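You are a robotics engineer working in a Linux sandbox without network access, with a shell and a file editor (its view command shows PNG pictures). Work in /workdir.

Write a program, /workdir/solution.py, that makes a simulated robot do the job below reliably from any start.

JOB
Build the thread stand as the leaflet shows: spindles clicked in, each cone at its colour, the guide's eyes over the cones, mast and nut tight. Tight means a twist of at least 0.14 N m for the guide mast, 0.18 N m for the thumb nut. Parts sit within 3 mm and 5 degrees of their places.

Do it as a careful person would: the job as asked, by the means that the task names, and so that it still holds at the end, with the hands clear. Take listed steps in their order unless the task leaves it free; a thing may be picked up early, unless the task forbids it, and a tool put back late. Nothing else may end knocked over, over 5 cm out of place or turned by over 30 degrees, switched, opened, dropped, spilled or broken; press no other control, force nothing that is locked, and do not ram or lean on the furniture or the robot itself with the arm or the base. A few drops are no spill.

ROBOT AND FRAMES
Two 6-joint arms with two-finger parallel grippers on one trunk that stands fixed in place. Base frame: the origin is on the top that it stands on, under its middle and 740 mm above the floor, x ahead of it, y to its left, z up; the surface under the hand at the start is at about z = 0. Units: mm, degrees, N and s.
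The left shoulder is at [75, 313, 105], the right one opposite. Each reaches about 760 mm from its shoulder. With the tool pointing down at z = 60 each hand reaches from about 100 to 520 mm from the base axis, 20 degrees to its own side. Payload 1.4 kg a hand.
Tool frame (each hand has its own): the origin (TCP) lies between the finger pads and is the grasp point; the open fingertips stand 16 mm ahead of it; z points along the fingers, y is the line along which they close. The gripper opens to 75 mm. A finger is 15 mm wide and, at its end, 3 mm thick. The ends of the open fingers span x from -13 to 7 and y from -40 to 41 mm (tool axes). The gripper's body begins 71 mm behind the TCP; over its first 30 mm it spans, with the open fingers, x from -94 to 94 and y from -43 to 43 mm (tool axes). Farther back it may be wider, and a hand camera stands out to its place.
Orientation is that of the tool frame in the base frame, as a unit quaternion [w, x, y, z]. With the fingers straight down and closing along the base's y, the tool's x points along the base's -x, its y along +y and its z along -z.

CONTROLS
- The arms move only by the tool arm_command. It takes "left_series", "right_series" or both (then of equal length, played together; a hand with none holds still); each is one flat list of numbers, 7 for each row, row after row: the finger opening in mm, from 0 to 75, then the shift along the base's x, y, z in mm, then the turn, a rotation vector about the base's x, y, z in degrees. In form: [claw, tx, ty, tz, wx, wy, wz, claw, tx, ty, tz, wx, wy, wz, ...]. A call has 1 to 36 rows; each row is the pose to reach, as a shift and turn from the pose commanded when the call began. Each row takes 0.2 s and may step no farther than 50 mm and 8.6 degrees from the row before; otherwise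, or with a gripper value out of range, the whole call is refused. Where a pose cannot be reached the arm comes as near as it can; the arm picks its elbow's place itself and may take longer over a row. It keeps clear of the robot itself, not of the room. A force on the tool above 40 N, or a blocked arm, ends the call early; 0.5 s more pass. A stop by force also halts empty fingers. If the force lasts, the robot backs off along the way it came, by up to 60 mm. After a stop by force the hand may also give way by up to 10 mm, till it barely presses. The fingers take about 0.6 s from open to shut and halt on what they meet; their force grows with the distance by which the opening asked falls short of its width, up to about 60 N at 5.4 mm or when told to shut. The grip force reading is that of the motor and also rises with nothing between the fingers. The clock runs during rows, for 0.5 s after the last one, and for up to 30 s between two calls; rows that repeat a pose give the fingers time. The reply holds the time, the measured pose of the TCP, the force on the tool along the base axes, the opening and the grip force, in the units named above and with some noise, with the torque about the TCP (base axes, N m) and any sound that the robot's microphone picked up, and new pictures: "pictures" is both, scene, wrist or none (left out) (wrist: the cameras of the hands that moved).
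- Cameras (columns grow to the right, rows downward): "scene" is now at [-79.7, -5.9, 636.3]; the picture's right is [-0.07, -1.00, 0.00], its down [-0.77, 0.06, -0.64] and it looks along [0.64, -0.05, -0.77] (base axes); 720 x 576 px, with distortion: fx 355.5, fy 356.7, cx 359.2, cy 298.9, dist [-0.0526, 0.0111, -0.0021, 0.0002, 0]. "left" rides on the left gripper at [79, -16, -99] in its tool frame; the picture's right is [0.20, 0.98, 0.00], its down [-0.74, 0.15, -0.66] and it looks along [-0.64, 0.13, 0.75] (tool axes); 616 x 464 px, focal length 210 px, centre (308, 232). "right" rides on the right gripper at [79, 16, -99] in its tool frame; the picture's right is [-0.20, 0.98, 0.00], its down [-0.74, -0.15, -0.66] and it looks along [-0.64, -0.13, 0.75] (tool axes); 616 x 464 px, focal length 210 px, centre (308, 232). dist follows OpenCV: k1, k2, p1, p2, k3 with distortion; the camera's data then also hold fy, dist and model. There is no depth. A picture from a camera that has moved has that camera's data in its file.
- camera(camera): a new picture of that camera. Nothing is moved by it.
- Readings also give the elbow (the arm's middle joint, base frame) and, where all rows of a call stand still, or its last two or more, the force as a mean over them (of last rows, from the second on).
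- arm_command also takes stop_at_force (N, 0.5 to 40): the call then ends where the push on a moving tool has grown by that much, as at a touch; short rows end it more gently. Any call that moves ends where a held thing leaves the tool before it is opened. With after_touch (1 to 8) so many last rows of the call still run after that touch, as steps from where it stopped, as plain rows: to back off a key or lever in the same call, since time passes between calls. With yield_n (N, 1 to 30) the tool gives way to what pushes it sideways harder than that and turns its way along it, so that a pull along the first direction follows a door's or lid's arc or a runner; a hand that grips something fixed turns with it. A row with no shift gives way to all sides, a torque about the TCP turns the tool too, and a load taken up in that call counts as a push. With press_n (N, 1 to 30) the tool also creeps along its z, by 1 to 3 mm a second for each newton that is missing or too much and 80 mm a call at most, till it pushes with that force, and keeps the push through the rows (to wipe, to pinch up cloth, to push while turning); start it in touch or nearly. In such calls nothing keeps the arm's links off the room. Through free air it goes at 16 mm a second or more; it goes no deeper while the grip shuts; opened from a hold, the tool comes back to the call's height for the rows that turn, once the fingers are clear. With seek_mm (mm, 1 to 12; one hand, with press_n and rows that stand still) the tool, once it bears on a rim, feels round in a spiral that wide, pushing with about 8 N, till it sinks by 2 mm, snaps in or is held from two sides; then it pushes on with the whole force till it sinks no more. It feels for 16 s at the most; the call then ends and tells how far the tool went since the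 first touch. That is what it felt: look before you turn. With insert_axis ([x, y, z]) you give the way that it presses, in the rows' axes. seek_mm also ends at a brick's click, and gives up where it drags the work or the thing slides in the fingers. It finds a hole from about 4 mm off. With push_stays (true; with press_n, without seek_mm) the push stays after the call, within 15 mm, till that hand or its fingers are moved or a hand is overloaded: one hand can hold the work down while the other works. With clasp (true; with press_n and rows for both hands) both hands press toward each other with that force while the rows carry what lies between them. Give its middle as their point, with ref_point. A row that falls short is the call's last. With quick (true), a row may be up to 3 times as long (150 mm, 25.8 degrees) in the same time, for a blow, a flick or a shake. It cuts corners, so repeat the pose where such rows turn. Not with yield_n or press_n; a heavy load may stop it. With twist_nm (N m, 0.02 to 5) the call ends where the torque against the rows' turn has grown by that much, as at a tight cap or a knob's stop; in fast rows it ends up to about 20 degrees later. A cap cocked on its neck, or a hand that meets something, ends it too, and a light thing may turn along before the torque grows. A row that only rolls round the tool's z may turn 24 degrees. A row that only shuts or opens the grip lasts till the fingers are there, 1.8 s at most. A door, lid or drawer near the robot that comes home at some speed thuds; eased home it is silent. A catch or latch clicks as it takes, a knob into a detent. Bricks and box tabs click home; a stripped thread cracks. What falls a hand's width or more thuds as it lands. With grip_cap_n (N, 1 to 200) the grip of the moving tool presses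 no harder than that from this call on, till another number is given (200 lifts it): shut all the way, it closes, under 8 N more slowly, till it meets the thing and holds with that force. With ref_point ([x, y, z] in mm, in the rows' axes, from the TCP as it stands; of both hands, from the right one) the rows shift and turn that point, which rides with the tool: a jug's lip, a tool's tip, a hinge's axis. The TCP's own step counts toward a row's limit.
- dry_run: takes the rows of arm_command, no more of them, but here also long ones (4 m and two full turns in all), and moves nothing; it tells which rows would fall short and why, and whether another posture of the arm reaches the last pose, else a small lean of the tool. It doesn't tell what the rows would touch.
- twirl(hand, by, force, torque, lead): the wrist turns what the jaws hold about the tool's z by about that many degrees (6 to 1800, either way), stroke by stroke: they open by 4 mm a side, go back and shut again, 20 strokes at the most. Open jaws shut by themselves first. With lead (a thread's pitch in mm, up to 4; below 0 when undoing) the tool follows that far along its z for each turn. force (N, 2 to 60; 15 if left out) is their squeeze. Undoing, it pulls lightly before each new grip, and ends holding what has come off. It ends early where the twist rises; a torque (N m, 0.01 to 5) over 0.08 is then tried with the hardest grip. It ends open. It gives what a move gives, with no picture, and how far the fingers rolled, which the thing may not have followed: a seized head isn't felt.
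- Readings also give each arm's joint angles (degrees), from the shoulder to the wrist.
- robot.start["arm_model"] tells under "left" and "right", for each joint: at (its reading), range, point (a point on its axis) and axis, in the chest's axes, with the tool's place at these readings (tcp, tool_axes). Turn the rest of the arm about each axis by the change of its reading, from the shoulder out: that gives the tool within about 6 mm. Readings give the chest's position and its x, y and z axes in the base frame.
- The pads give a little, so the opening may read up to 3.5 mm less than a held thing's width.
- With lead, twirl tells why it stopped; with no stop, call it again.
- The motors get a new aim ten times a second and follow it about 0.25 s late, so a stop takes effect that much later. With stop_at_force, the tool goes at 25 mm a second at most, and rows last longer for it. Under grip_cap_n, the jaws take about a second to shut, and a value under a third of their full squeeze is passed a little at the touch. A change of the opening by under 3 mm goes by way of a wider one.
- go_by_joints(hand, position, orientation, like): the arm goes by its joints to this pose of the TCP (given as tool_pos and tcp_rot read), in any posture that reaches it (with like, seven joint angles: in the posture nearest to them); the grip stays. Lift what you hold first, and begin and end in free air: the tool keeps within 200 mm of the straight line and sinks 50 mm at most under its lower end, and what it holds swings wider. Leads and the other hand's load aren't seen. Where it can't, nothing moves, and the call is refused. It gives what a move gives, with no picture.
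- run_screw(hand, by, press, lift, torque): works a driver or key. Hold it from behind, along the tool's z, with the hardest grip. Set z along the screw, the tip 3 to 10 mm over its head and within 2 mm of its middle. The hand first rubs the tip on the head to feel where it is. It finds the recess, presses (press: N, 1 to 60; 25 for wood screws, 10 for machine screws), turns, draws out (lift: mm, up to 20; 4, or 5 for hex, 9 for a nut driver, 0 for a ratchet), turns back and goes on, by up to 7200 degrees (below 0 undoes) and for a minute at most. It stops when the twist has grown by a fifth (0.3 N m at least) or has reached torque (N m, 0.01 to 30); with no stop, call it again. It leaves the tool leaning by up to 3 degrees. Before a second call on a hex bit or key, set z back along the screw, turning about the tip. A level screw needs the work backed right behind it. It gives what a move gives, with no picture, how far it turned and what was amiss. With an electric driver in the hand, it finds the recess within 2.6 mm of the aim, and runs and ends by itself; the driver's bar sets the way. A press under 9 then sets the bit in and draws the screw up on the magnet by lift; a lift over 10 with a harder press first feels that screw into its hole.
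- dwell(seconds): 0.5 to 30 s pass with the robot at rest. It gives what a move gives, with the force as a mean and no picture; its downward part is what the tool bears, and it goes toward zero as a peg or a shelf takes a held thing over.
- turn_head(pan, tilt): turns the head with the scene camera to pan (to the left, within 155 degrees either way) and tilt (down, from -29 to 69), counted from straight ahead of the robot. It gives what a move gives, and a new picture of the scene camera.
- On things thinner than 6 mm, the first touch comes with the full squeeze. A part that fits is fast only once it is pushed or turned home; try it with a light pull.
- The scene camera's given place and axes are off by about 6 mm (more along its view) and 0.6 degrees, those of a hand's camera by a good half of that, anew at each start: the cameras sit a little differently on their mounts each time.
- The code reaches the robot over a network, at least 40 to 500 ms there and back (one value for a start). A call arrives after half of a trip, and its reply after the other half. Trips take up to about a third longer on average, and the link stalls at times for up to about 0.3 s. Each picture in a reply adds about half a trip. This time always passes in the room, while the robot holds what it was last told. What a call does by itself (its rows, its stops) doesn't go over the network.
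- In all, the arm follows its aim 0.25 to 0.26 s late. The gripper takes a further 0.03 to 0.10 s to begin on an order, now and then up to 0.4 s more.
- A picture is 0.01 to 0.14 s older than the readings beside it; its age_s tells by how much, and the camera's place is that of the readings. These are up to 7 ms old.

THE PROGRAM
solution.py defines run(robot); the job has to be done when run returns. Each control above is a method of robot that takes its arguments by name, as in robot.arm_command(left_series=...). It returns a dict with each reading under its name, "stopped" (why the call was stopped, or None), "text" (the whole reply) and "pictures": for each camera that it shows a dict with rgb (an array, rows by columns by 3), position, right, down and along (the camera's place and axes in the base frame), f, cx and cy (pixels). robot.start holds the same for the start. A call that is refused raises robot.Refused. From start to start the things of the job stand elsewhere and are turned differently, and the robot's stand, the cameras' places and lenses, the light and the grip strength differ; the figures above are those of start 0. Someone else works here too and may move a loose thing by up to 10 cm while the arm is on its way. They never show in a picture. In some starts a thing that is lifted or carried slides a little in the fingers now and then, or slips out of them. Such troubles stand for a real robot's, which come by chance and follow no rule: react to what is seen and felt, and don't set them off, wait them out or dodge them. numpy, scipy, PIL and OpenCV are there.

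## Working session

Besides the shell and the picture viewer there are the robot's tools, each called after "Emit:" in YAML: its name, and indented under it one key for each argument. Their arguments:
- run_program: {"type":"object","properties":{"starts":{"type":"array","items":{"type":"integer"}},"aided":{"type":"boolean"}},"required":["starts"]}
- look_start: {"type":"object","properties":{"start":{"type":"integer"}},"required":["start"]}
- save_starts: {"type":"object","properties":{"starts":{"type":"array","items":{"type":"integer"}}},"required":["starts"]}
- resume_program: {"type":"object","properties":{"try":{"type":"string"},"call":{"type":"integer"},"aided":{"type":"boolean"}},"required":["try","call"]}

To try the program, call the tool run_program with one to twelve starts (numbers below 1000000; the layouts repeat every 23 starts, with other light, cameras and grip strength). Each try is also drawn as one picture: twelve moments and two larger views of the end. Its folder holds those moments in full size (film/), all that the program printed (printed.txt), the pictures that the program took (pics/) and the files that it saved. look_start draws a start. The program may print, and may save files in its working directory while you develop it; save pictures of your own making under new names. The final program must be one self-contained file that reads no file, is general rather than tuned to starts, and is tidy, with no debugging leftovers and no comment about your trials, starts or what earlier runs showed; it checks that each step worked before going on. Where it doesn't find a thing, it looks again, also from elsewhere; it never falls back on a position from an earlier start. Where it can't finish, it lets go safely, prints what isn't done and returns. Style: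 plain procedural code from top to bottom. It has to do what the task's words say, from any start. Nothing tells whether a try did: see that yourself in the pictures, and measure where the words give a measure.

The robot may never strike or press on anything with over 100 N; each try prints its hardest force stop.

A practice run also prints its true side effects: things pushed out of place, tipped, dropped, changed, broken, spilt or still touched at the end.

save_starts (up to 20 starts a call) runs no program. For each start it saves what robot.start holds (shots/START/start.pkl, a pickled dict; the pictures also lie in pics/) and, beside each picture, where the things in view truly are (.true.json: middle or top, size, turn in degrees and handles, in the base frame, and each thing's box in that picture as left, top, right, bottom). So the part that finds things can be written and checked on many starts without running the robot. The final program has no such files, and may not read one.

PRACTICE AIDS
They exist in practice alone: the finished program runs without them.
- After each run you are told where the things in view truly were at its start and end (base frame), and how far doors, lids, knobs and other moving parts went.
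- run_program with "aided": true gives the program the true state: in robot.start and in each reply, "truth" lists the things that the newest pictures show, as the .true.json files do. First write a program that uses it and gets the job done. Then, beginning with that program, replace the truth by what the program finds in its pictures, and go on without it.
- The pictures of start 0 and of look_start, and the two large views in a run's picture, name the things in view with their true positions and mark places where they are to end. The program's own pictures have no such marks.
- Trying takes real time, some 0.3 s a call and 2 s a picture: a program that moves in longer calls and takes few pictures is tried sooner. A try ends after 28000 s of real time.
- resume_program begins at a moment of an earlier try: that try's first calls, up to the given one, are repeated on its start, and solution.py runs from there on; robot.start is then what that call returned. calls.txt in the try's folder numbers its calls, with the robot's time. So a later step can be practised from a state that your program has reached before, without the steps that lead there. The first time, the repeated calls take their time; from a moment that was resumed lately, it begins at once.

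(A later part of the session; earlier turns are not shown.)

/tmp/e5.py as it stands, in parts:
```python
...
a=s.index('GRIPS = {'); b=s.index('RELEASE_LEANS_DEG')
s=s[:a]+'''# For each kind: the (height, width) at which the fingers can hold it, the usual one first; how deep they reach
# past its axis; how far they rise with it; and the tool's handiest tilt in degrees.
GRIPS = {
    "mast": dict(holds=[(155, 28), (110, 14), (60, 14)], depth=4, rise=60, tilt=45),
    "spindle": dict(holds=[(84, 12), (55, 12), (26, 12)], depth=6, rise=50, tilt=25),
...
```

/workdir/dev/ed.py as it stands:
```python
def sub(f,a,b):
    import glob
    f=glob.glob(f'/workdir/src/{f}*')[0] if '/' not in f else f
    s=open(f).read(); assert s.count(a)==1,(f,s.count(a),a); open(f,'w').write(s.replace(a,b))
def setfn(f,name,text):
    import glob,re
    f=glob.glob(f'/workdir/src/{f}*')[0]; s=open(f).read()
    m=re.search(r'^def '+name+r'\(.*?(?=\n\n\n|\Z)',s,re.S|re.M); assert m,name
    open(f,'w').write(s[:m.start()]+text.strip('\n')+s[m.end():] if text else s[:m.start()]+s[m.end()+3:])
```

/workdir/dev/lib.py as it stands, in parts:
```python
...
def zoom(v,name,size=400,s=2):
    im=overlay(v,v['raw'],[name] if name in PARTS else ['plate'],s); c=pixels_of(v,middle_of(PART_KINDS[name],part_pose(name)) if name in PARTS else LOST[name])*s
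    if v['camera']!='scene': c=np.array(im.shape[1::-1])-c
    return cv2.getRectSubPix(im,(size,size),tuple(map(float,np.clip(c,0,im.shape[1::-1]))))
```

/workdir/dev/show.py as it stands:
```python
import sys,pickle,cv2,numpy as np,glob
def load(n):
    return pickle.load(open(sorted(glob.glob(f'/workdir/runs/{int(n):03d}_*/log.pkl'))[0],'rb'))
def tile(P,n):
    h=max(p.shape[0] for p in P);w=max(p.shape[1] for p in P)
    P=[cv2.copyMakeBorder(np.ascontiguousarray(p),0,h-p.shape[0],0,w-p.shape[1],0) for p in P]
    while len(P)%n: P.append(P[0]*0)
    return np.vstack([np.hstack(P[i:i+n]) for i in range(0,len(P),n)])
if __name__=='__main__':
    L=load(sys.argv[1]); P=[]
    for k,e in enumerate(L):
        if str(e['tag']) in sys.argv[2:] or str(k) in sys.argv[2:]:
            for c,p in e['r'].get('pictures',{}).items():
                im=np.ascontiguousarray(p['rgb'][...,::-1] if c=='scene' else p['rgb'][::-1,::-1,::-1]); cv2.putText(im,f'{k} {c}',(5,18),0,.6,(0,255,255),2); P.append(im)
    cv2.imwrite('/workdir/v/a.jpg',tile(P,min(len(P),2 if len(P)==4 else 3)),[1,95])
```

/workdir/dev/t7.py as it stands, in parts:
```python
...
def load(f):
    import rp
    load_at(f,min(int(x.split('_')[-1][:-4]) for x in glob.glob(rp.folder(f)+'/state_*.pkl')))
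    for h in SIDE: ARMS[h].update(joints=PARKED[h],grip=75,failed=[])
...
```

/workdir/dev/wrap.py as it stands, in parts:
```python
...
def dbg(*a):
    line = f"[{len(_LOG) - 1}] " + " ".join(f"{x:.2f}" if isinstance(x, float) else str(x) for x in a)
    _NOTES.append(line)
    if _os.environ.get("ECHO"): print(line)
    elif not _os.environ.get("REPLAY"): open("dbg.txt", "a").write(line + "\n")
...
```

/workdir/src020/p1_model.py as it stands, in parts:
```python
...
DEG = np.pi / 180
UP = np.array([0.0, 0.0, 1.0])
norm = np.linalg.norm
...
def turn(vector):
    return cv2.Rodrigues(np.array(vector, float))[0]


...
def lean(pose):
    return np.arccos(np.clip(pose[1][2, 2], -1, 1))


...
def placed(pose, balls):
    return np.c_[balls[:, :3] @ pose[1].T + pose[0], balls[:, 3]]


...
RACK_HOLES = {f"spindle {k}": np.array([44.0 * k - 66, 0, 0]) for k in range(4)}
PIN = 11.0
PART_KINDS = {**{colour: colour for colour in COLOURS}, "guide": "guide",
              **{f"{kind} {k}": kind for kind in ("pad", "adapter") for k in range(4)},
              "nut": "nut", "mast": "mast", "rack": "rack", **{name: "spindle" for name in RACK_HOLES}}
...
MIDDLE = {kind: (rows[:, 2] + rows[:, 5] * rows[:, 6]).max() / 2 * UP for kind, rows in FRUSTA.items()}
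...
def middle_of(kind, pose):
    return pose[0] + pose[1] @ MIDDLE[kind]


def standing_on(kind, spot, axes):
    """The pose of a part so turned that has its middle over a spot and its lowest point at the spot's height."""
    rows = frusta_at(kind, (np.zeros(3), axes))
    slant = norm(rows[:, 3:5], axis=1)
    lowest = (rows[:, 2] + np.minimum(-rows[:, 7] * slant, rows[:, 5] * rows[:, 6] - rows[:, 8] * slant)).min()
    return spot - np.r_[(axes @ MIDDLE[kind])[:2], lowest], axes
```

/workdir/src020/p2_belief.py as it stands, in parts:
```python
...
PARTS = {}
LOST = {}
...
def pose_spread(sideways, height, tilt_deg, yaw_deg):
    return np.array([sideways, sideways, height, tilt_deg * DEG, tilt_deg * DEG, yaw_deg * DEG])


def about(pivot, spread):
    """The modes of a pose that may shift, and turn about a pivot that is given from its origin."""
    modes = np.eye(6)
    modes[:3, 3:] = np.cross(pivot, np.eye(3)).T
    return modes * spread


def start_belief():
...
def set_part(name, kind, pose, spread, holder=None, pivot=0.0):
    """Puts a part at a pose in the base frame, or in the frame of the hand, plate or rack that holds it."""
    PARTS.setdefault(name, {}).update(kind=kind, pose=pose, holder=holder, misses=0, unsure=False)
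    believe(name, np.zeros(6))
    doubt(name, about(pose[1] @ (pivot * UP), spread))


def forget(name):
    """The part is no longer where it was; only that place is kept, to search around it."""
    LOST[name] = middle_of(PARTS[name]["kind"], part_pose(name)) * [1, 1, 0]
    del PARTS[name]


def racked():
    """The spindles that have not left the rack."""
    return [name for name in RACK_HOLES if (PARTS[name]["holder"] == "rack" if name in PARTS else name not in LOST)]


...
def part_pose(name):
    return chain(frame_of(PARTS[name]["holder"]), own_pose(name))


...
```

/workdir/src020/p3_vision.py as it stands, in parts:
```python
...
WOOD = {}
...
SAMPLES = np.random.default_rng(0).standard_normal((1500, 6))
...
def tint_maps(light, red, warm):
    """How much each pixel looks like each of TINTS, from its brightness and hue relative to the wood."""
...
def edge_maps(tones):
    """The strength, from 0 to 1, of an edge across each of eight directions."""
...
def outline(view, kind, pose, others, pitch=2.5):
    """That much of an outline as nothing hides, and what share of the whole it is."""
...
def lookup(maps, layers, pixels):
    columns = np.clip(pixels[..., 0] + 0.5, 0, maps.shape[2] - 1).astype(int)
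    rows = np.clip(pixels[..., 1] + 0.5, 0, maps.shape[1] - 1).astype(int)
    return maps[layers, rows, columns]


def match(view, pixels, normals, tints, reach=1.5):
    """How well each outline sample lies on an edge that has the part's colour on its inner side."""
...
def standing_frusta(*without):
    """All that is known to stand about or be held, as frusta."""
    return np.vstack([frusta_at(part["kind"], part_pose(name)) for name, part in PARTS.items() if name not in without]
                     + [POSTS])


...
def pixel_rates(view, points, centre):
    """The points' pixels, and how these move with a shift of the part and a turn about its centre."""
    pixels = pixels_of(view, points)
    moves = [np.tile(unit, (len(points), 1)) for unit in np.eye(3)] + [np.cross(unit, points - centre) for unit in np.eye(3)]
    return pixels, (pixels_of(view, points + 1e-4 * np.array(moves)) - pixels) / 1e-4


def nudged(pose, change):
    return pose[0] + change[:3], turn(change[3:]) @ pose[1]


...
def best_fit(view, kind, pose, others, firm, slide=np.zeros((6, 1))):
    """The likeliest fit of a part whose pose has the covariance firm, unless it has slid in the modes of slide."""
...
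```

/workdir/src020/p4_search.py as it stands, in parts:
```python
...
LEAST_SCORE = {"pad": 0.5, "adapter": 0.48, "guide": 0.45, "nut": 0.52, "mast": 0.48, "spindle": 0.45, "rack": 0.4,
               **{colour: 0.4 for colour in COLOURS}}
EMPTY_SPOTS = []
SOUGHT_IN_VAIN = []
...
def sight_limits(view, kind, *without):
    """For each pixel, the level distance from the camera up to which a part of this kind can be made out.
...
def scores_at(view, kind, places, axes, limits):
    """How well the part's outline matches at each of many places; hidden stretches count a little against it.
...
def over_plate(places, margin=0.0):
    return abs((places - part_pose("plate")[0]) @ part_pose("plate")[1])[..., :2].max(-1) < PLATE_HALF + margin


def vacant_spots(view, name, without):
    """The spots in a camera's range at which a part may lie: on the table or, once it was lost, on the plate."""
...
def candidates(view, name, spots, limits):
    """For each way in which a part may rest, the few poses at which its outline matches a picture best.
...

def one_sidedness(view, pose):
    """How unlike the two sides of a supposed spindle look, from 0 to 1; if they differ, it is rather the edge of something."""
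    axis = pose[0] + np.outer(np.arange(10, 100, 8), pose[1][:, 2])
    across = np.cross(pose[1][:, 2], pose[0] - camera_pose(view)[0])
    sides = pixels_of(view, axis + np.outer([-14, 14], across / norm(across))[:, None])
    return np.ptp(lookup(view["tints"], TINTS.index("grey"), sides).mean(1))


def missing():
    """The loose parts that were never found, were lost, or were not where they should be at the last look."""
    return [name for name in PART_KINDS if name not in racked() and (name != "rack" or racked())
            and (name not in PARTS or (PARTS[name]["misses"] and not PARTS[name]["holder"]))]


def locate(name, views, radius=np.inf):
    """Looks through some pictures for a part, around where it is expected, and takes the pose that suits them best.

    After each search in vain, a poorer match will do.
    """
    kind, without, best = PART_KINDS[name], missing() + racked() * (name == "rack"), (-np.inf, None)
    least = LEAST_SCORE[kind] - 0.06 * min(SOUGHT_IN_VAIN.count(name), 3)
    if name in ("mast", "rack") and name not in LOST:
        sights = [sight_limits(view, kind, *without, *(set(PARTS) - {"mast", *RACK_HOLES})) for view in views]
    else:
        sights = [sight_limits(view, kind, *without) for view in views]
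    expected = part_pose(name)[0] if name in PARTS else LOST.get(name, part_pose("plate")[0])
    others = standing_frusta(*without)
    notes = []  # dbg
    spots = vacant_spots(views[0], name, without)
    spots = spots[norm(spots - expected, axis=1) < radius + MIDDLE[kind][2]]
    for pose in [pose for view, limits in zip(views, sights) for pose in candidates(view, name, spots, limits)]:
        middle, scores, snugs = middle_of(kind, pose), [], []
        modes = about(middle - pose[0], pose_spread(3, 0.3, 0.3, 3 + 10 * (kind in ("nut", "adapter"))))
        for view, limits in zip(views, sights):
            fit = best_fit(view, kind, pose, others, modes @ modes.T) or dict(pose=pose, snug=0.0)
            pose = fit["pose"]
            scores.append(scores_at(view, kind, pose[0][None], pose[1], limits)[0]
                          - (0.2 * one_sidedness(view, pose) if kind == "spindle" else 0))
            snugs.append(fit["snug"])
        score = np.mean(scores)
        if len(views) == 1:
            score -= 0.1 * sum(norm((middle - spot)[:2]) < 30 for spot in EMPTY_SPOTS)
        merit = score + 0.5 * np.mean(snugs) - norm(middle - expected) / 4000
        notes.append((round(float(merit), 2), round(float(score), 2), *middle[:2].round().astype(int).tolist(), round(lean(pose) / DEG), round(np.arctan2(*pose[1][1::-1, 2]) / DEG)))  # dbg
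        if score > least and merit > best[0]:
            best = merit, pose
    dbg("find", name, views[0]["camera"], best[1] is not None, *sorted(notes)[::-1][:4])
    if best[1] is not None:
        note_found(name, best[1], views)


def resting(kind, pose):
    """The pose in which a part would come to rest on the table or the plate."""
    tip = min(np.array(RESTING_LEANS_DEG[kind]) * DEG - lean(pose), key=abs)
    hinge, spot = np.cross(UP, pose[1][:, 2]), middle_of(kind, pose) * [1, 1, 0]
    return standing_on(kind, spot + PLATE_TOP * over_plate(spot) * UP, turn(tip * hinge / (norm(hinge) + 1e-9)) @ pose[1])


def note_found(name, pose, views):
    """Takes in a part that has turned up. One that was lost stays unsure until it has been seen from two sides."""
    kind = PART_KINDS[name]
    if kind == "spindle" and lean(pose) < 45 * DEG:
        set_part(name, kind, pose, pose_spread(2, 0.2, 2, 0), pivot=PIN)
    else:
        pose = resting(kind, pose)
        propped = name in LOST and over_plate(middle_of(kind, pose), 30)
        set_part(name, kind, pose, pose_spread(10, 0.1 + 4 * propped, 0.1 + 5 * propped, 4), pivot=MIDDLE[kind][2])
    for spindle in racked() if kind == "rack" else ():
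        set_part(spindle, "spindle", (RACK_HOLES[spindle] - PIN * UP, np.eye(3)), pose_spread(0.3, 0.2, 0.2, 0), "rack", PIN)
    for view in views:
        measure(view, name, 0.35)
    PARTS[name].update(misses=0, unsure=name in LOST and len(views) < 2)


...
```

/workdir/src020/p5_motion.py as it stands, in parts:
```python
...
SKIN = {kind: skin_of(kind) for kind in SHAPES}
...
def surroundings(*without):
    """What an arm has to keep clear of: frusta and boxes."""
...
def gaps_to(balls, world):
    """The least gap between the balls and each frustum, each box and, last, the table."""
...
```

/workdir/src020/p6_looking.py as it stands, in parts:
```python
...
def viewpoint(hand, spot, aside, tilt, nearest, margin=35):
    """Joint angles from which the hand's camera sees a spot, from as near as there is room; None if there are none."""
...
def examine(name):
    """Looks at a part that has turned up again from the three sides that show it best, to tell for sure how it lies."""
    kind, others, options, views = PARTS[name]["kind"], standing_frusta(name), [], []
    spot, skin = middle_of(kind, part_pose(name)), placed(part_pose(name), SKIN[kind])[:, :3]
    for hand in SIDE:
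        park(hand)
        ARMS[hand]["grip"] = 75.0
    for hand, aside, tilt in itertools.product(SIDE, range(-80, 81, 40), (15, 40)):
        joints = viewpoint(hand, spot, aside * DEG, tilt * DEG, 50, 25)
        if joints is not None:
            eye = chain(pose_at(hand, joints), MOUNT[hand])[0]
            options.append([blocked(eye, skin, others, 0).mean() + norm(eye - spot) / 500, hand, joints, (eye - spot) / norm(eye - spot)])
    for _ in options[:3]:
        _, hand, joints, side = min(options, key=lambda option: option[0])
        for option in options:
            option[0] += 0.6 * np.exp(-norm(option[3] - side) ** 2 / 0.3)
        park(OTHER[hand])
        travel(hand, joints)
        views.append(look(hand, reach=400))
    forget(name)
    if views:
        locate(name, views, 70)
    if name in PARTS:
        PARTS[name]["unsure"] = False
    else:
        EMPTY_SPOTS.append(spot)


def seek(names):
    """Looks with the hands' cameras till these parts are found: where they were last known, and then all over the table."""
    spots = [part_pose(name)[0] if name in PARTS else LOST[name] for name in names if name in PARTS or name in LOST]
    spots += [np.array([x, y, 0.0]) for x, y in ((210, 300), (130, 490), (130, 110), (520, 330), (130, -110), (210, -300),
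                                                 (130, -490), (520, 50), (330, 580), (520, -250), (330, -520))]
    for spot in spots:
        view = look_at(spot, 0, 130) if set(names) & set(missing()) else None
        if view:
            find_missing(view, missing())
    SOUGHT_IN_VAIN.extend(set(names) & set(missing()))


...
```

```bash
cd /workdir/dev; export OMP_NUM_THREADS=1 OPENBLAS_NUM_THREADS=1; cat > tum.py <<'E'
def shrunk(view, factor):
    """A view with pixels so many times as large."""
    tones = cv2.GaussianBlur(view["tones"], (0, 0), 0.45 * (factor - 1) + 0.01)[::factor, ::factor].copy()
    return dict(view, lens=view["lens"] / [[factor], [factor], [1]], hidden=view["hidden"][::factor, ::factor],
                tints=tint_maps(*cv2.split(tones)), edges=edge_maps(tones))


def climbed(kind, pose, views, others, step):
    """The best of many poses about a step away from this one, with its score over all views."""
    middle = middle_of(kind, pose)
    size = norm(SKIN[kind][:, :3] - MIDDLE[kind], axis=1).mean()
    changes = step * np.linspace(0, 1, 400)[:, None] ** 0.5 * SAMPLES[:400] / np.repeat([1, size], 3)
    scores = np.zeros(len(changes))
    for view in views:
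        points, normals, tints, share = outline(view, kind, pose, others, 3)
        if len(points):
            pixels, rates = pixel_rates(view, points, middle)
            pixels = pixels + np.tensordot(changes, rates, 1)
            scores += (match(view, pixels, normals, tints) * ~lookup(view["hidden"][None], 0, pixels)).mean(1) * share / (0.75 * share + 0.25)
    place, axes = nudged((middle, pose[1]), changes[scores.argmax()])
    return scores.max() / len(views), (place - axes @ MIDDLE[kind], axes)


def tumbled(kind, seeds, views, world):
    """The pose, free in all six ways, that suits several pictures best: a part may also lean on or lie across other things."""
    poses = seeds[:]
    for pose, change in zip(itertools.cycle(seeds), SAMPLES[:NS] * pose_spread(8, 8, 20, 20) + [0, 0, 10, 0, 0, 0]):
        place, axes = nudged((middle_of(kind, pose), pose[1]), change)
        poses.append((place - axes @ MIDDLE[kind], axes))
    for factor, steps in STAGES:
        coarse, found = [shrunk(view, factor) for view in views], []
        for pose in poses:
            for step in steps:
                score, pose = climbed(kind, pose, coarse, world[0], step)
            found.append((score - 0.01 * max(abs(gaps_to(placed(pose, SKIN[kind]), world).min()) - 3, 0), pose))
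        found.sort(key=lambda entry: -entry[0])
        if os.environ.get("V"): print(factor, *[(round(float(s), 2), *middle_of(kind, p).round().astype(int).tolist(), round(lean(p) / DEG)) for s, p in found[:6]])
        poses = [pose for _, pose in found[:len(found) // 3 + 1]]
    return found[0]
NS = 30
STAGES = ((4, (10, 7, 5, 4, 3)), (2, (4, 3, 2, 1.5)), (1, (1.5, 1, 0.7, 0.5)))
E
cat > f5.py <<'E'
"""free fit on saved examine triples: f5.py pattern..."""
exec(open('lib.py').read())
if os.path.exists('tum.py'): exec(open('tum.py').read())
def load_ex(p):
    E=pickle.load(open(p,'rb')); start_belief(); EMPTY_SPOTS.clear(); SOUGHT_IN_VAIN.clear()
    for k,v in E['S'].items(): globals()[k].clear(); globals()[k].update(v)
    for v in E['V']:
        v['rgb']=cv2.GaussianBlur(np.float32(v['raw']),(0,0),.6); logs=np.log(v['rgb']+12)
        v['tones']=np.dstack([logs.mean(-1),logs[...,0]-logs[...,1],logs[...,1]-logs[...,2]])-WOOD[v['camera']]
        for k in ('tints','edges'): v[k]=np.float32(v[k])/255
    return E
if __name__=='__main__':
  P=[]
  for p in sorted(sum((glob.glob(f'ex/{a}*') for a in sys.argv[1:]),[])):
    E=load_ex(p); n=E['name']; kind=PART_KINDS[n]; V=E['V']; t=time.time(); without=missing()
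    if os.environ.get('K') and kind not in os.environ['K']: continue
    spots=vacant_spots(V[0],n,without); spots=spots[norm(spots-LOST[n],axis=1)<70+MIDDLE[kind][2]]
    seeds=[E['pose']]+[q for v in V for q in candidates(v,n,spots,sight_limits(v,kind,*without))]
    t1=time.time(); s,pose=tumbled(kind,seeds,V,surroundings(*without))
    T=E['truth']; print(p[3:-4],n,len(seeds),f'{t1-t:.0f}+{time.time()-t1:.0f}s {s:.2f}',middle_of(kind,pose).round().astype(int),round(lean(pose)/DEG),'gap %.1f'%gaps_to(placed(pose,SKIN[kind]),surroundings(*without)).min(),'true',T and (np.int_(T['centre']).tolist(),T['tilt']),E['res'].split('(')[0][-6:],E['res'].split(',')[1:2],flush=True)
    set_part(n,kind,pose,pose_spread(1,1,1,1)); P+=[zoom(v,n,300,2) for v in V]
  cv2.imwrite('../v/a.jpg',tile(P[:30],6))
E
V=1 python3 f5.py 20_92_0286 20_92_0656 20_93_0763 20_97_0077 20_101_0429 20_104_0720 20_104_1484 20_112_0580 20_114_0844
```

```text
4 (0.64, 431, 207, 18, 30) (0.64, 430, 208, 20, 38) (0.63, 431, 207, 19, 31) (0.63, 430, 205, 19, 29) (0.63, 431, 206, 21, 22) (0.63, 429, 207, 20, 27)
2 (0.67, 430, 207, 19, 32) (0.67, 430, 207, 19, 33) (0.67, 431, 207, 18, 32) (0.67, 431, 207, 19, 36) (0.67, 431, 207, 18, 35) (0.67, 430, 207, 19, 33)
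1 (0.64, 431, 207, 19, 34) (0.64, 431, 207, 19, 34) (0.64, 431, 207, 19, 31) (0.64, 431, 207, 19, 31)
20_101_0429 pad 2 2 0+1s 0.64 [431 207  19] 34 gap -0.4 true ([431, 208, 19], 147) False  [' 0.35']
4 (0.84, 450, 228, 35, 102) (0.83, 450, 228, 34, 100) (0.82, 450, 228, 34, 97) (0.8, 450, 228, 34, 106) (0.8, 452, 229, 33, 106) (0.78, 449, 225, 35, 94)
2 (0.78, 451, 228, 34, 102) (0.78, 450, 228, 34, 102) (0.78, 450, 228, 34, 101) (0.78, 450, 227, 35, 98) (0.77, 451, 228, 34, 99) (0.76, 450, 228, 34, 99)
1 (0.68, 450, 228, 34, 101) (0.68, 450, 228, 34, 101) (0.68, 450, 228, 34, 102) (0.67, 450, 228, 34, 102) (0.66, 450, 228, 34, 100) (0.66, 450, 228, 34, 102)
20_104_0720 adapter 1 18 0+1s 0.68 [450 228  34] 101 gap -1.7 true ([446, 235, 35], 100) False  [' 0.34']
4 (0.57, 284, -132, 14, 166) (0.56, 284, -132, 13, 167) (0.55, 283, -130, 11, 175) (0.55, 284, -131, 11, 168) (0.51, 283, -131, 10, 177) (0.49, 286, -130, 10, 170)
2 (0.61, 284, -131, 12, 170) (0.59, 283, -131, 12, 170) (0.59, 283, -131, 11, 172) (0.58, 283, -130, 12, 172) (0.58, 284, -132, 12, 169) (0.53, 283, -131, 12, 175)
1 (0.54, 284, -131, 11, 171) (0.54, 283, -131, 11, 171) (0.53, 284, -131, 11, 170) (0.53, 284, -131, 11, 171) (0.53, 283, -131, 11, 171)
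20_104_1484 guide 5 3+2s 0.54 [ 284 -131   11] 171 gap 0.9 true ([284, -124, 11], 171) False  [' 0.32']
4 (0.53, 306, 55, 19, 9) (0.53, 306, 54, 19, 9) (0.53, 305, 56, 16, 164) (0.53, 306, 54, 19, 9) (0.53, 306, 54, 18, 9) (0.51, 304, 55, 17, 165)
2 (0.61, 305, 55, 19, 8) (0.61, 305, 55, 19, 9) (0.61, 305, 55, 19, 8) (0.6, 305, 55, 18, 8) (0.6, 306, 55, 18, 8) (0.6, 305, 55, 18, 8)
1 (0.51, 306, 55, 18, 8) (0.5, 305, 55, 18, 8) (0.5, 306, 55, 19, 8) (0.5, 306, 55, 18, 8) (0.5, 305, 55, 19, 8)
20_112_0580 guide 6 2+2s 0.51 [306  55  18] 8 gap -2.1 true ([305, 50, 17], 9) False  [' 0.28']
4 (0.51, 308, 11, 21, 9) (0.5, 308, 11, 21, 10) (0.47, 310, 12, 21, 7) (0.46, 307, 13, 20, 6) (0.37, 307, 12, 22, 11) (0.34, 308, 11, 21, 10)
2 (0.57, 308, 11, 20, 9) (0.56, 308, 12, 20, 9) (0.55, 308, 12, 20, 9) (0.54, 308, 12, 21, 10) (0.38, 308, 12, 20, 11) (0.37, 308, 12, 20, 8)
1 (0.48, 308, 12, 20, 9) (0.48, 307, 12, 20, 9) (0.48, 307, 12, 20, 9) (0.47, 307, 12, 20, 9)
20_114_0844 guide 2 3+2s 0.48 [308  12  20] 9 gap 1.5 true ([304, 9, 18], 9) False  [' 0.25']
4 (0.55, 495, 265, 22, 88) (0.55, 495, 265, 23, 89) (0.53, 496, 267, 23, 114) (0.49, 495, 266, 22, 75) (0.45, 505, 267, 16, 69) (0.45, 499, 258, 20, 106)
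2 (0.65, 490, 260, 26, 90) (0.65, 490, 260, 25, 90) (0.6, 497, 267, 22, 86) (0.53, 497, 266, 23, 113) (0.51, 498, 263, 23, 109) (0.49, 496, 264, 20, 69)
1 (0.66, 492, 261, 25, 90) (0.65, 491, 260, 25, 90) (0.53, 497, 266, 22, 87) (0.46, 499, 263, 24, 110) (0.45, 498, 266, 23, 114) (0.42, 495, 263, 21, 69)
20_92_0286 spindle 1 43 1+3s 0.66 [492 261  25] 90 gap 0.5 true ([495, 260, 26], 90) False  [' 0.33']
4 (0.79, 450, 206, 13, 99) (0.78, 450, 205, 12, 102) (0.78, 449, 206, 13, 99) (0.77, 449, 207, 14, 98) (0.76, 450, 207, 13, 98) (0.76, 451, 206, 12, 97)
2 (0.66, 450, 206, 13, 103) (0.65, 450, 206, 14, 102) (0.65, 450, 205, 13, 104) (0.65, 450, 206, 14, 101) (0.65, 450, 206, 12, 103) (0.65, 449, 206, 14, 99)
1 (0.5, 450, 206, 13, 104) (0.49, 450, 206, 13, 104) (0.49, 449, 205, 14, 100) (0.49, 449, 206, 13, 105) (0.49, 450, 205, 13, 104) (0.48, 449, 205, 14, 97)
20_92_0656 adapter 1 13 0+1s 0.50 [450 206  13] 104 gap -3.6 true ([448, 202, 15], 100) False  [' 0.46']
4 (0.64, 296, -112, 9, 176) (0.63, 297, -112, 9, 176) (0.63, 296, -112, 10, 174) (0.62, 296, -112, 9, 175) (0.61, 297, -113, 8, 175) (0.6, 297, -112, 9, 176)
2 (0.64, 297, -112, 10, 174) (0.64, 297, -112, 9, 175) (0.64, 297, -112, 9, 175) (0.64, 297, -112, 9, 175) (0.64, 296, -112, 9, 175) (0.64, 297, -112, 9, 175)
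1 (0.53, 297, -112, 9, 175) (0.53, 297, -112, 9, 175) (0.53, 297, -112, 9, 175) (0.52, 297, -112, 9, 175) (0.52, 297, -112, 9, 175)
20_93_0763 guide 6 3+2s 0.53 [ 297 -112    9] 175 gap -0.5 true ([296, -112, 9], 175) False  [' 0.45']
4 (0.54, 302, -91, 25, 94) (0.53, 303, -94, 24, 94) (0.49, 299, -98, 25, 92) (0.47, 310, -78, 21, 85) (0.46, 316, -69, 21, 96) (0.46, 303, -94, 19, 86)
2 (0.55, 303, -93, 25, 94) (0.54, 302, -92, 26, 95) (0.54, 302, -92, 24, 94) (0.54, 303, -94, 25, 94) (0.46, 299, -98, 25, 92) (0.46, 314, -81, 26, 88)
1 (0.47, 302, -92, 25, 95) (0.47, 303, -93, 26, 94) (0.47, 302, -92, 25, 95) (0.47, 302, -92, 25, 94) (0.4, 299, -98, 25, 93) (0.38, 314, -80, 26, 87)
20_97_0077 mast 16 75+2s 0.47 [302 -92  25] 95 gap -1.1 true None False  [' 0.39']
```

View /workdir/v/a.jpg

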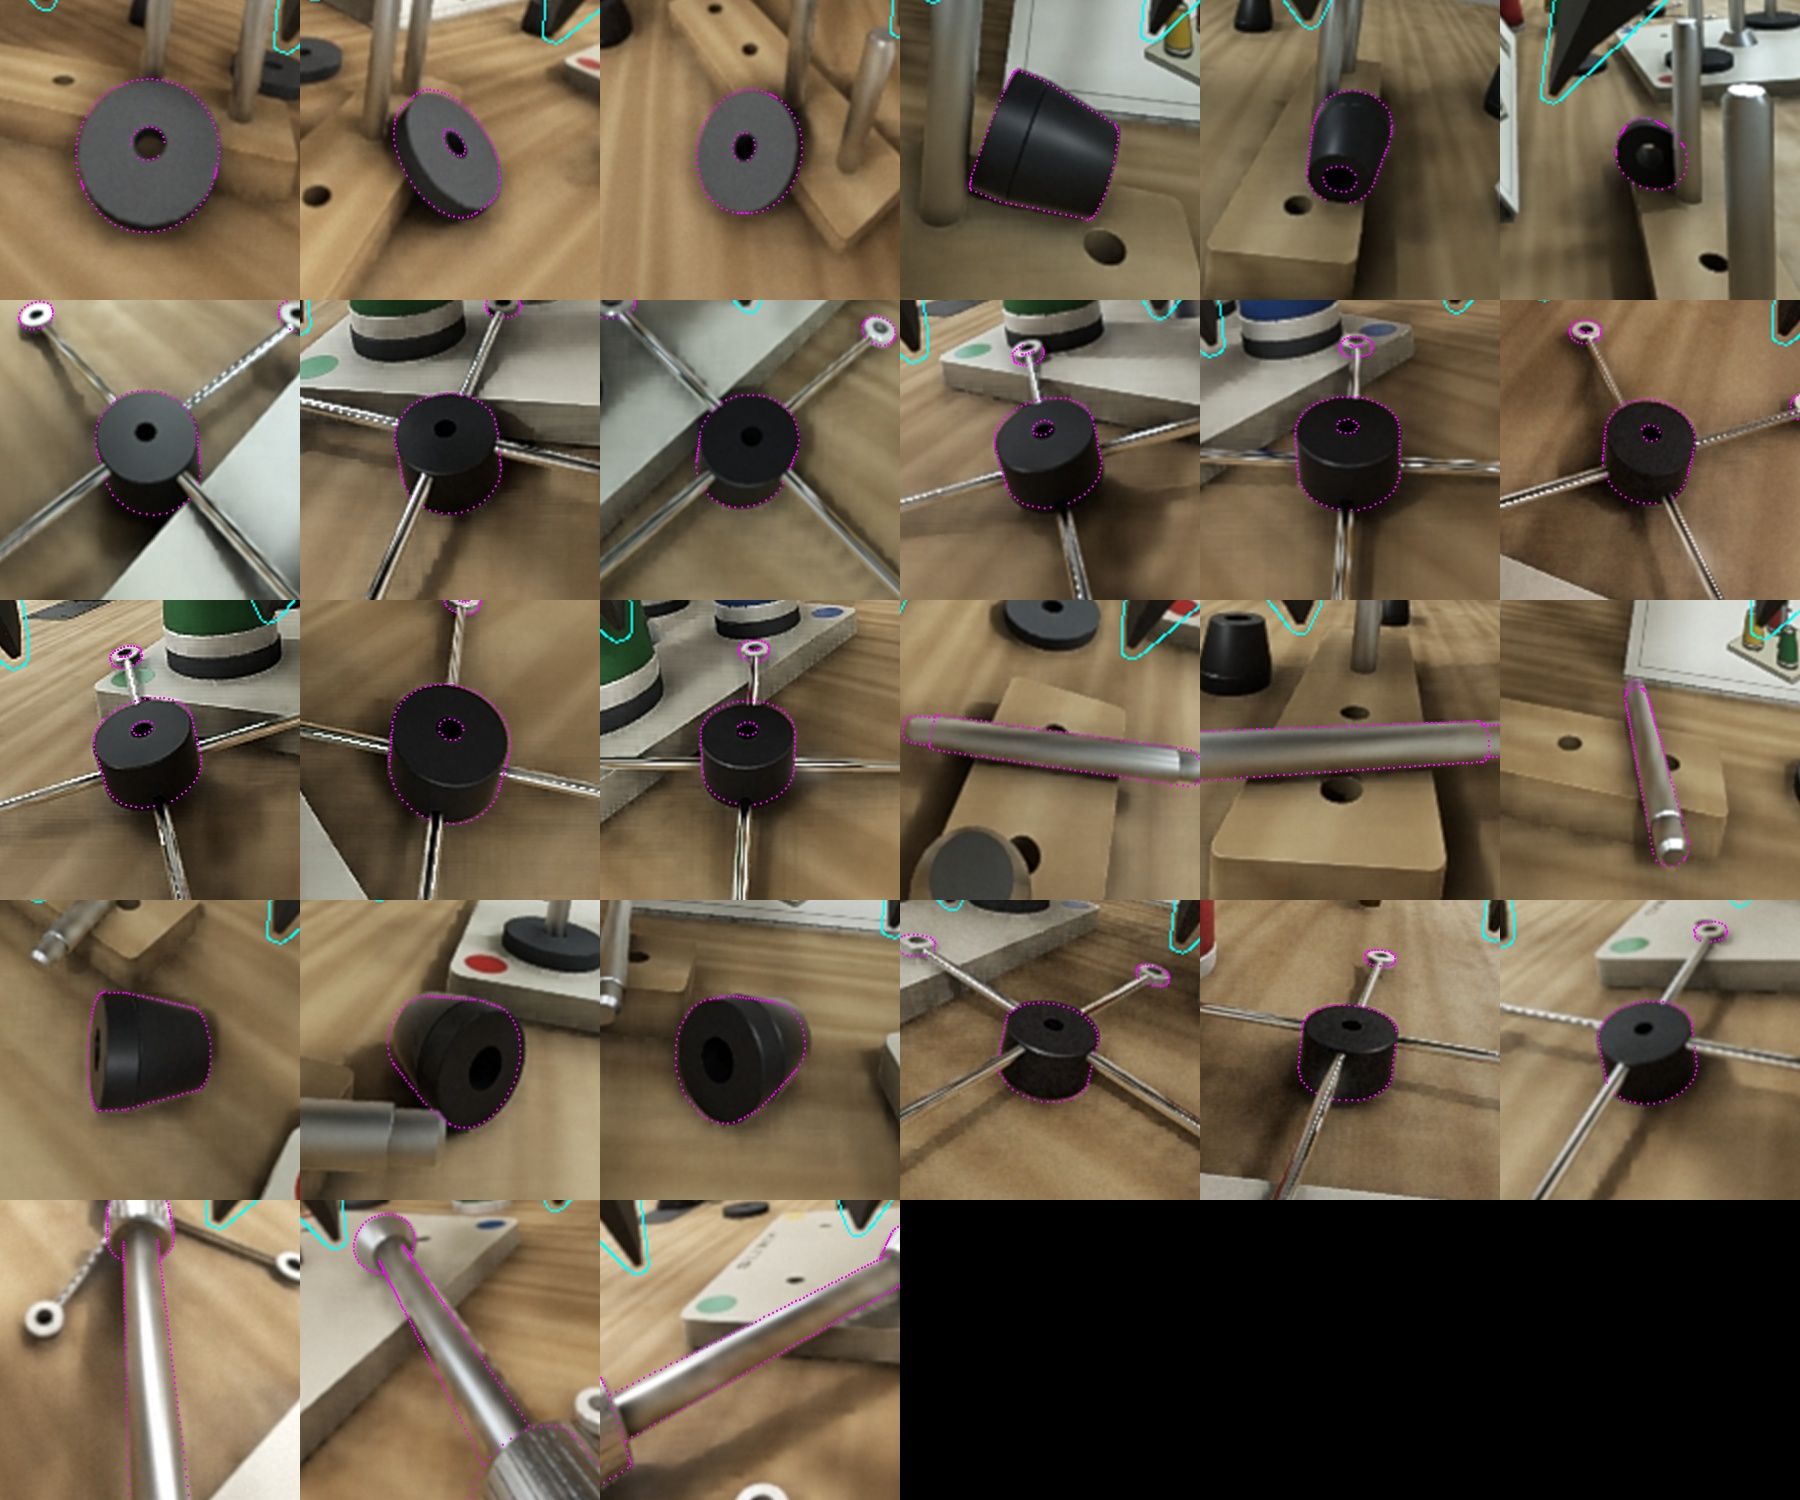

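```bash
cd /workdir/dev; export OMP_NUM_THREADS=1 OPENBLAS_NUM_THREADS=1; mv tum.py tum0.py; python3 - <<'E'
from ed import *
sub('p1','''def standing_on(kind, spot, axes):''','''def tipped(kind, pose, change):
    """A part's pose after a shift and a turn about its middle."""
    axes = turn(change[3:]) @ pose[1]
    return middle_of(kind, pose) + change[:3] - axes @ MIDDLE[kind], axes


def end_for_end(kind, pose):
    return tipped(kind, pose, np.r_[0, 0, 0, np.pi * pose[1][:, 0]])


def standing_on(kind, spot, axes):''')
sub('p4','''def one_sidedness(view, pose):''','''def shrunk(view, factor):
    """A view with pixels so many times as large."""
    tones = cv2.GaussianBlur(view["tones"], (0, 0), 0.45 * factor - 0.44)[::factor, ::factor].copy()
    return dict(view, lens=view["lens"] / [[factor], [factor], [1]], hidden=view["hidden"][::factor, ::factor],
                tints=tint_maps(*cv2.split(tones)), edges=edge_maps(tones))


def best_nearby(kind, pose, views, others, step):
    """The score over all views and the pose that is best of many up to about a step away from this one."""
    size = norm(SKIN[kind][:, :3] - MIDDLE[kind], axis=1).mean()
    changes = step * np.sqrt(np.linspace(0, 1, 400))[:, None] * SAMPLES[:400] / np.repeat([1, size], 3)
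    scores = np.zeros(len(changes))
    for view in views:
        points, normals, tints, share = outline(view, kind, pose, others, 3)
        if len(points):
            pixels, rates = pixel_rates(view, points, middle_of(kind, pose))
            pixels = pixels + np.tensordot(changes, rates, 1)
            shown = ~lookup(view["hidden"][None], 0, pixels)
            scores += (match(view, pixels, normals, tints) * shown).mean(1) * share / (0.75 * share + 0.25)
    return scores.max() / len(views), tipped(kind, pose, changes[scores.argmax()])


def free_poses(kind, seeds, views, world):
    """The few poses around some seeds that suit several pictures best, for a part that may lean on or lie across anything."""
    jolts = SAMPLES[:30] * pose_spread(8, 8, 20, 20) + np.r_[10 * UP, 0, 0, 0]
    poses = seeds + [tipped(kind, pose, jolt) for pose, jolt in zip(itertools.cycle(seeds), jolts)]
    for factor, steps in ((4, (10, 7, 5, 4, 3)), (2, (4, 3, 2, 1.5)), (1, (3, 1.5, 1, 0.7, 0.5))):
        coarse, found = [shrunk(view, factor) for view in views], []
        for pose in poses + [end_for_end(kind, pose) for pose in poses[:2]]:
            for step in steps:
                score, pose = best_nearby(kind, pose, coarse, world[0], step)
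            afloat = abs(gaps_to(placed(pose, SKIN[kind]), world).min())
            found.append((score - 0.01 * max(afloat - 3, 0), pose))
        poses = [pose for _, pose in sorted(found, key=lambda entry: -entry[0])[:max(len(found) // 3, 6)]]
    return poses + [end_for_end(kind, poses[0])]


def one_sidedness(view, pose):''')
setfn('p4','locate','''
def locate(name, views, radius=np.inf):
    """Looks through some pictures for a part, around where it is expected, and takes the pose that suits them best.

    After each search in vain, a poorer match will do.
    """
    kind, without, best = PART_KINDS[name], missing() + racked() * (name == "rack"), (-np.inf, None)
    least = LEAST_SCORE[kind] - 0.06 * min(SOUGHT_IN_VAIN.count(name), 3) / np.sqrt(len(views))
    if name in ("mast", "rack") and name not in LOST:
        sights = [sight_limits(view, kind, *without, *(set(PARTS) - {"mast", *RACK_HOLES})) for view in views]
    else:
        sights = [sight_limits(view, kind, *without) for view in views]
    expected = spot_of(name) if name in PARTS else LOST.get(name, spot_of("plate"))
    others = standing_frusta(*without)
    notes = []  # dbg
    spots = vacant_spots(views[0], name, without)
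    spots = spots[norm(spots - expected, axis=1) < radius + MIDDLE[kind][2]]
    poses = [pose for view, limits in zip(views, sights) for pose in candidates(view, name, spots, limits)]
    if len(views) > 1:
        poses += free_poses(kind, [part_pose(name)] + poses, views, surroundings(*without))
    for pose in poses:
        middle, scores, snugs = middle_of(kind, pose), [], []
        modes = about(middle - pose[0], pose_spread(3, 0.3, 0.3, 3 + 10 * (kind in ("nut", "adapter"))))
        for view, limits in zip(views, sights):
            fit = best_fit(view, kind, pose, others, modes @ modes.T) or dict(pose=pose, snug=0.0)
            pose = fit["pose"]
            scores.append(scores_at(view, kind, pose[0][None], pose[1], limits)[0]
                          - (0.2 * one_sidedness(view, pose) if kind == "spindle" else 0))
            snugs.append(fit["snug"])
        score = np.mean(scores)
        if len(views) == 1:
            score -= 0.1 * sum(norm((middle - spot)[:2]) < 30 for spot in EMPTY_SPOTS)
        merit = score + 0.5 * np.mean(snugs) - norm(middle - expected) / 4000
        notes.append((round(float(merit), 2), round(float(score), 2), *middle.round().astype(int).tolist(), round(lean(pose) / DEG), round(np.arctan2(*pose[1][1::-1, 2]) / DEG)))  # dbg
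        if score > least and merit > best[0]:
            best = merit, pose
    dbg("find", name, views[0]["camera"], best[1] is not None, *[n for k, n in enumerate(sorted(notes)[::-1]) if all(norm(np.subtract(n[2:], m[2:]) * [1, 1, 1, 0.3, 0.3 * (10 < n[5] < 170)]) > 9 for m in sorted(notes)[::-1][:k])][:3])
    if best[1] is not None:
        note_found(name, best[1], views)
''')
sub('p2','''def forget(name):
    """The part is no longer where it was; only that place is kept, to search around it."""
    LOST[name] = middle_of(PARTS[name]["kind"], part_pose(name)) * [1, 1, 0]
''','''def spot_of(name):
    """The point of the table under a part's middle."""
    return middle_of(PARTS[name]["kind"], part_pose(name)) * [1, 1, 0]


def forget(name):
    """The part is no longer where it was; only that place is kept, to search around it."""
    LOST[name] = spot_of(name)
''')
sub('p4','''    kind = PART_KINDS[name]
    if kind == "spindle" and lean(pose) < 45 * DEG:
        set_part(name, kind, pose, pose_spread(2, 0.2, 2, 0), pivot=PIN)
    else:
        pose = resting(kind, pose)
        propped = name in LOST and over_plate(middle_of(kind, pose), 30)
        set_part(name, kind, pose, pose_spread(10, 0.1 + 4 * propped, 0.1 + 5 * propped, 4), pivot=MIDDLE[kind][2])
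''','''    kind = PART_KINDS[name]
    if kind == "pad" and lean(pose) > 90 * DEG:
        pose = end_for_end(kind, pose)
    rest = resting(kind, pose)
    if kind == "spindle" and lean(pose) < 45 * DEG:
        set_part(name, kind, pose, pose_spread(2, 0.2, 2, 0), pivot=PIN)
    elif len(views) > 1 and abs(placed(pose, SKIN[kind]) - placed(rest, SKIN[kind])).max() > 5:
        set_part(name, kind, pose, pose_spread(3, 2, 3, 3), pivot=MIDDLE[kind][2])
    else:
        set_part(name, kind, rest, pose_spread(10, 0.1, 0.1, 4), pivot=MIDDLE[kind][2])
''')
sub('p6','''    forget(name)
    if views:
        locate(name, views, 70)
    if name in PARTS:
        PARTS[name]["unsure"] = False
    else:
        EMPTY_SPOTS.append(spot)
''','''    PARTS[name]["misses"] = 1
    if views:
        locate(name, views, 70 + 60 * (kind == "spindle"))
    PARTS[name]["unsure"] = False
    if PARTS[name]["misses"]:
        forget(name)
        EMPTY_SPOTS.append(spot)
''')
sub('p6','viewpoint(hand, spot, aside * DEG, tilt * DEG, 50, 25)','viewpoint(hand, spot, aside * DEG, tilt * DEG, 85 if kind in ("mast", "guide") else 50, 25)')
sub('p6','''    spots = [part_pose(name)[0] if name in PARTS else LOST[name] for''','''    spots = [spot_of(name) if name in PARTS else LOST[name] for''')
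s=open('f5.py').read(); s=s[:s.index("if __name__")]+'''
if __name__=='__main__':
  P=[]
  for p in sorted(sum((glob.glob(f'ex/{a}*') for a in sys.argv[1:]),[])):
    E=load_ex(p); n=E['name']; kind=PART_KINDS[n]; V=E['V']; t=time.time(); NOTES.clear()
    if os.environ.get('K') and kind not in os.environ['K']: continue
    set_part(n,kind,E['pose'],pose_spread(1,1,1,1)); PARTS[n]['misses']=1
    locate(n,V,70+60*(kind=='spindle')); pose=part_pose(n)
    T=E['truth']; print(p[6:-4],kind,f'{time.time()-t:.0f}s','T' if 'True' in E['res'] else 'F','->',str(NOTES[0][3])[0],*[str(x).replace(' ','') for x in NOTES[0][4:6]],*([middle_of(kind,pose).round().astype(int).tolist(),round(lean(pose)/DEG)] if NOTES[0][3] else []),'true',T and (np.int_(T['centre']).tolist(),T['tilt']),flush=True)
    P+=[zoom(v,n,300,2) for v in V]
  cv2.imwrite('../v/a.jpg',tile(P[:30],6))
'''
open('f5.py','w').write(s)
E
(python3 f5.py 20_92 20_93 20_95 20_101 20_103 20_11 > o1.txt 2>&1 &  python3 f5.py 20_97 20_104 20_108 > o2.txt 2>&1; wait); cat o1.txt o2.txt | sed 's/, /,/g'
```

```text
Still running in the background as job /tmp/bash_jobs.1000/174126d0bc64 (pid 8114).
```

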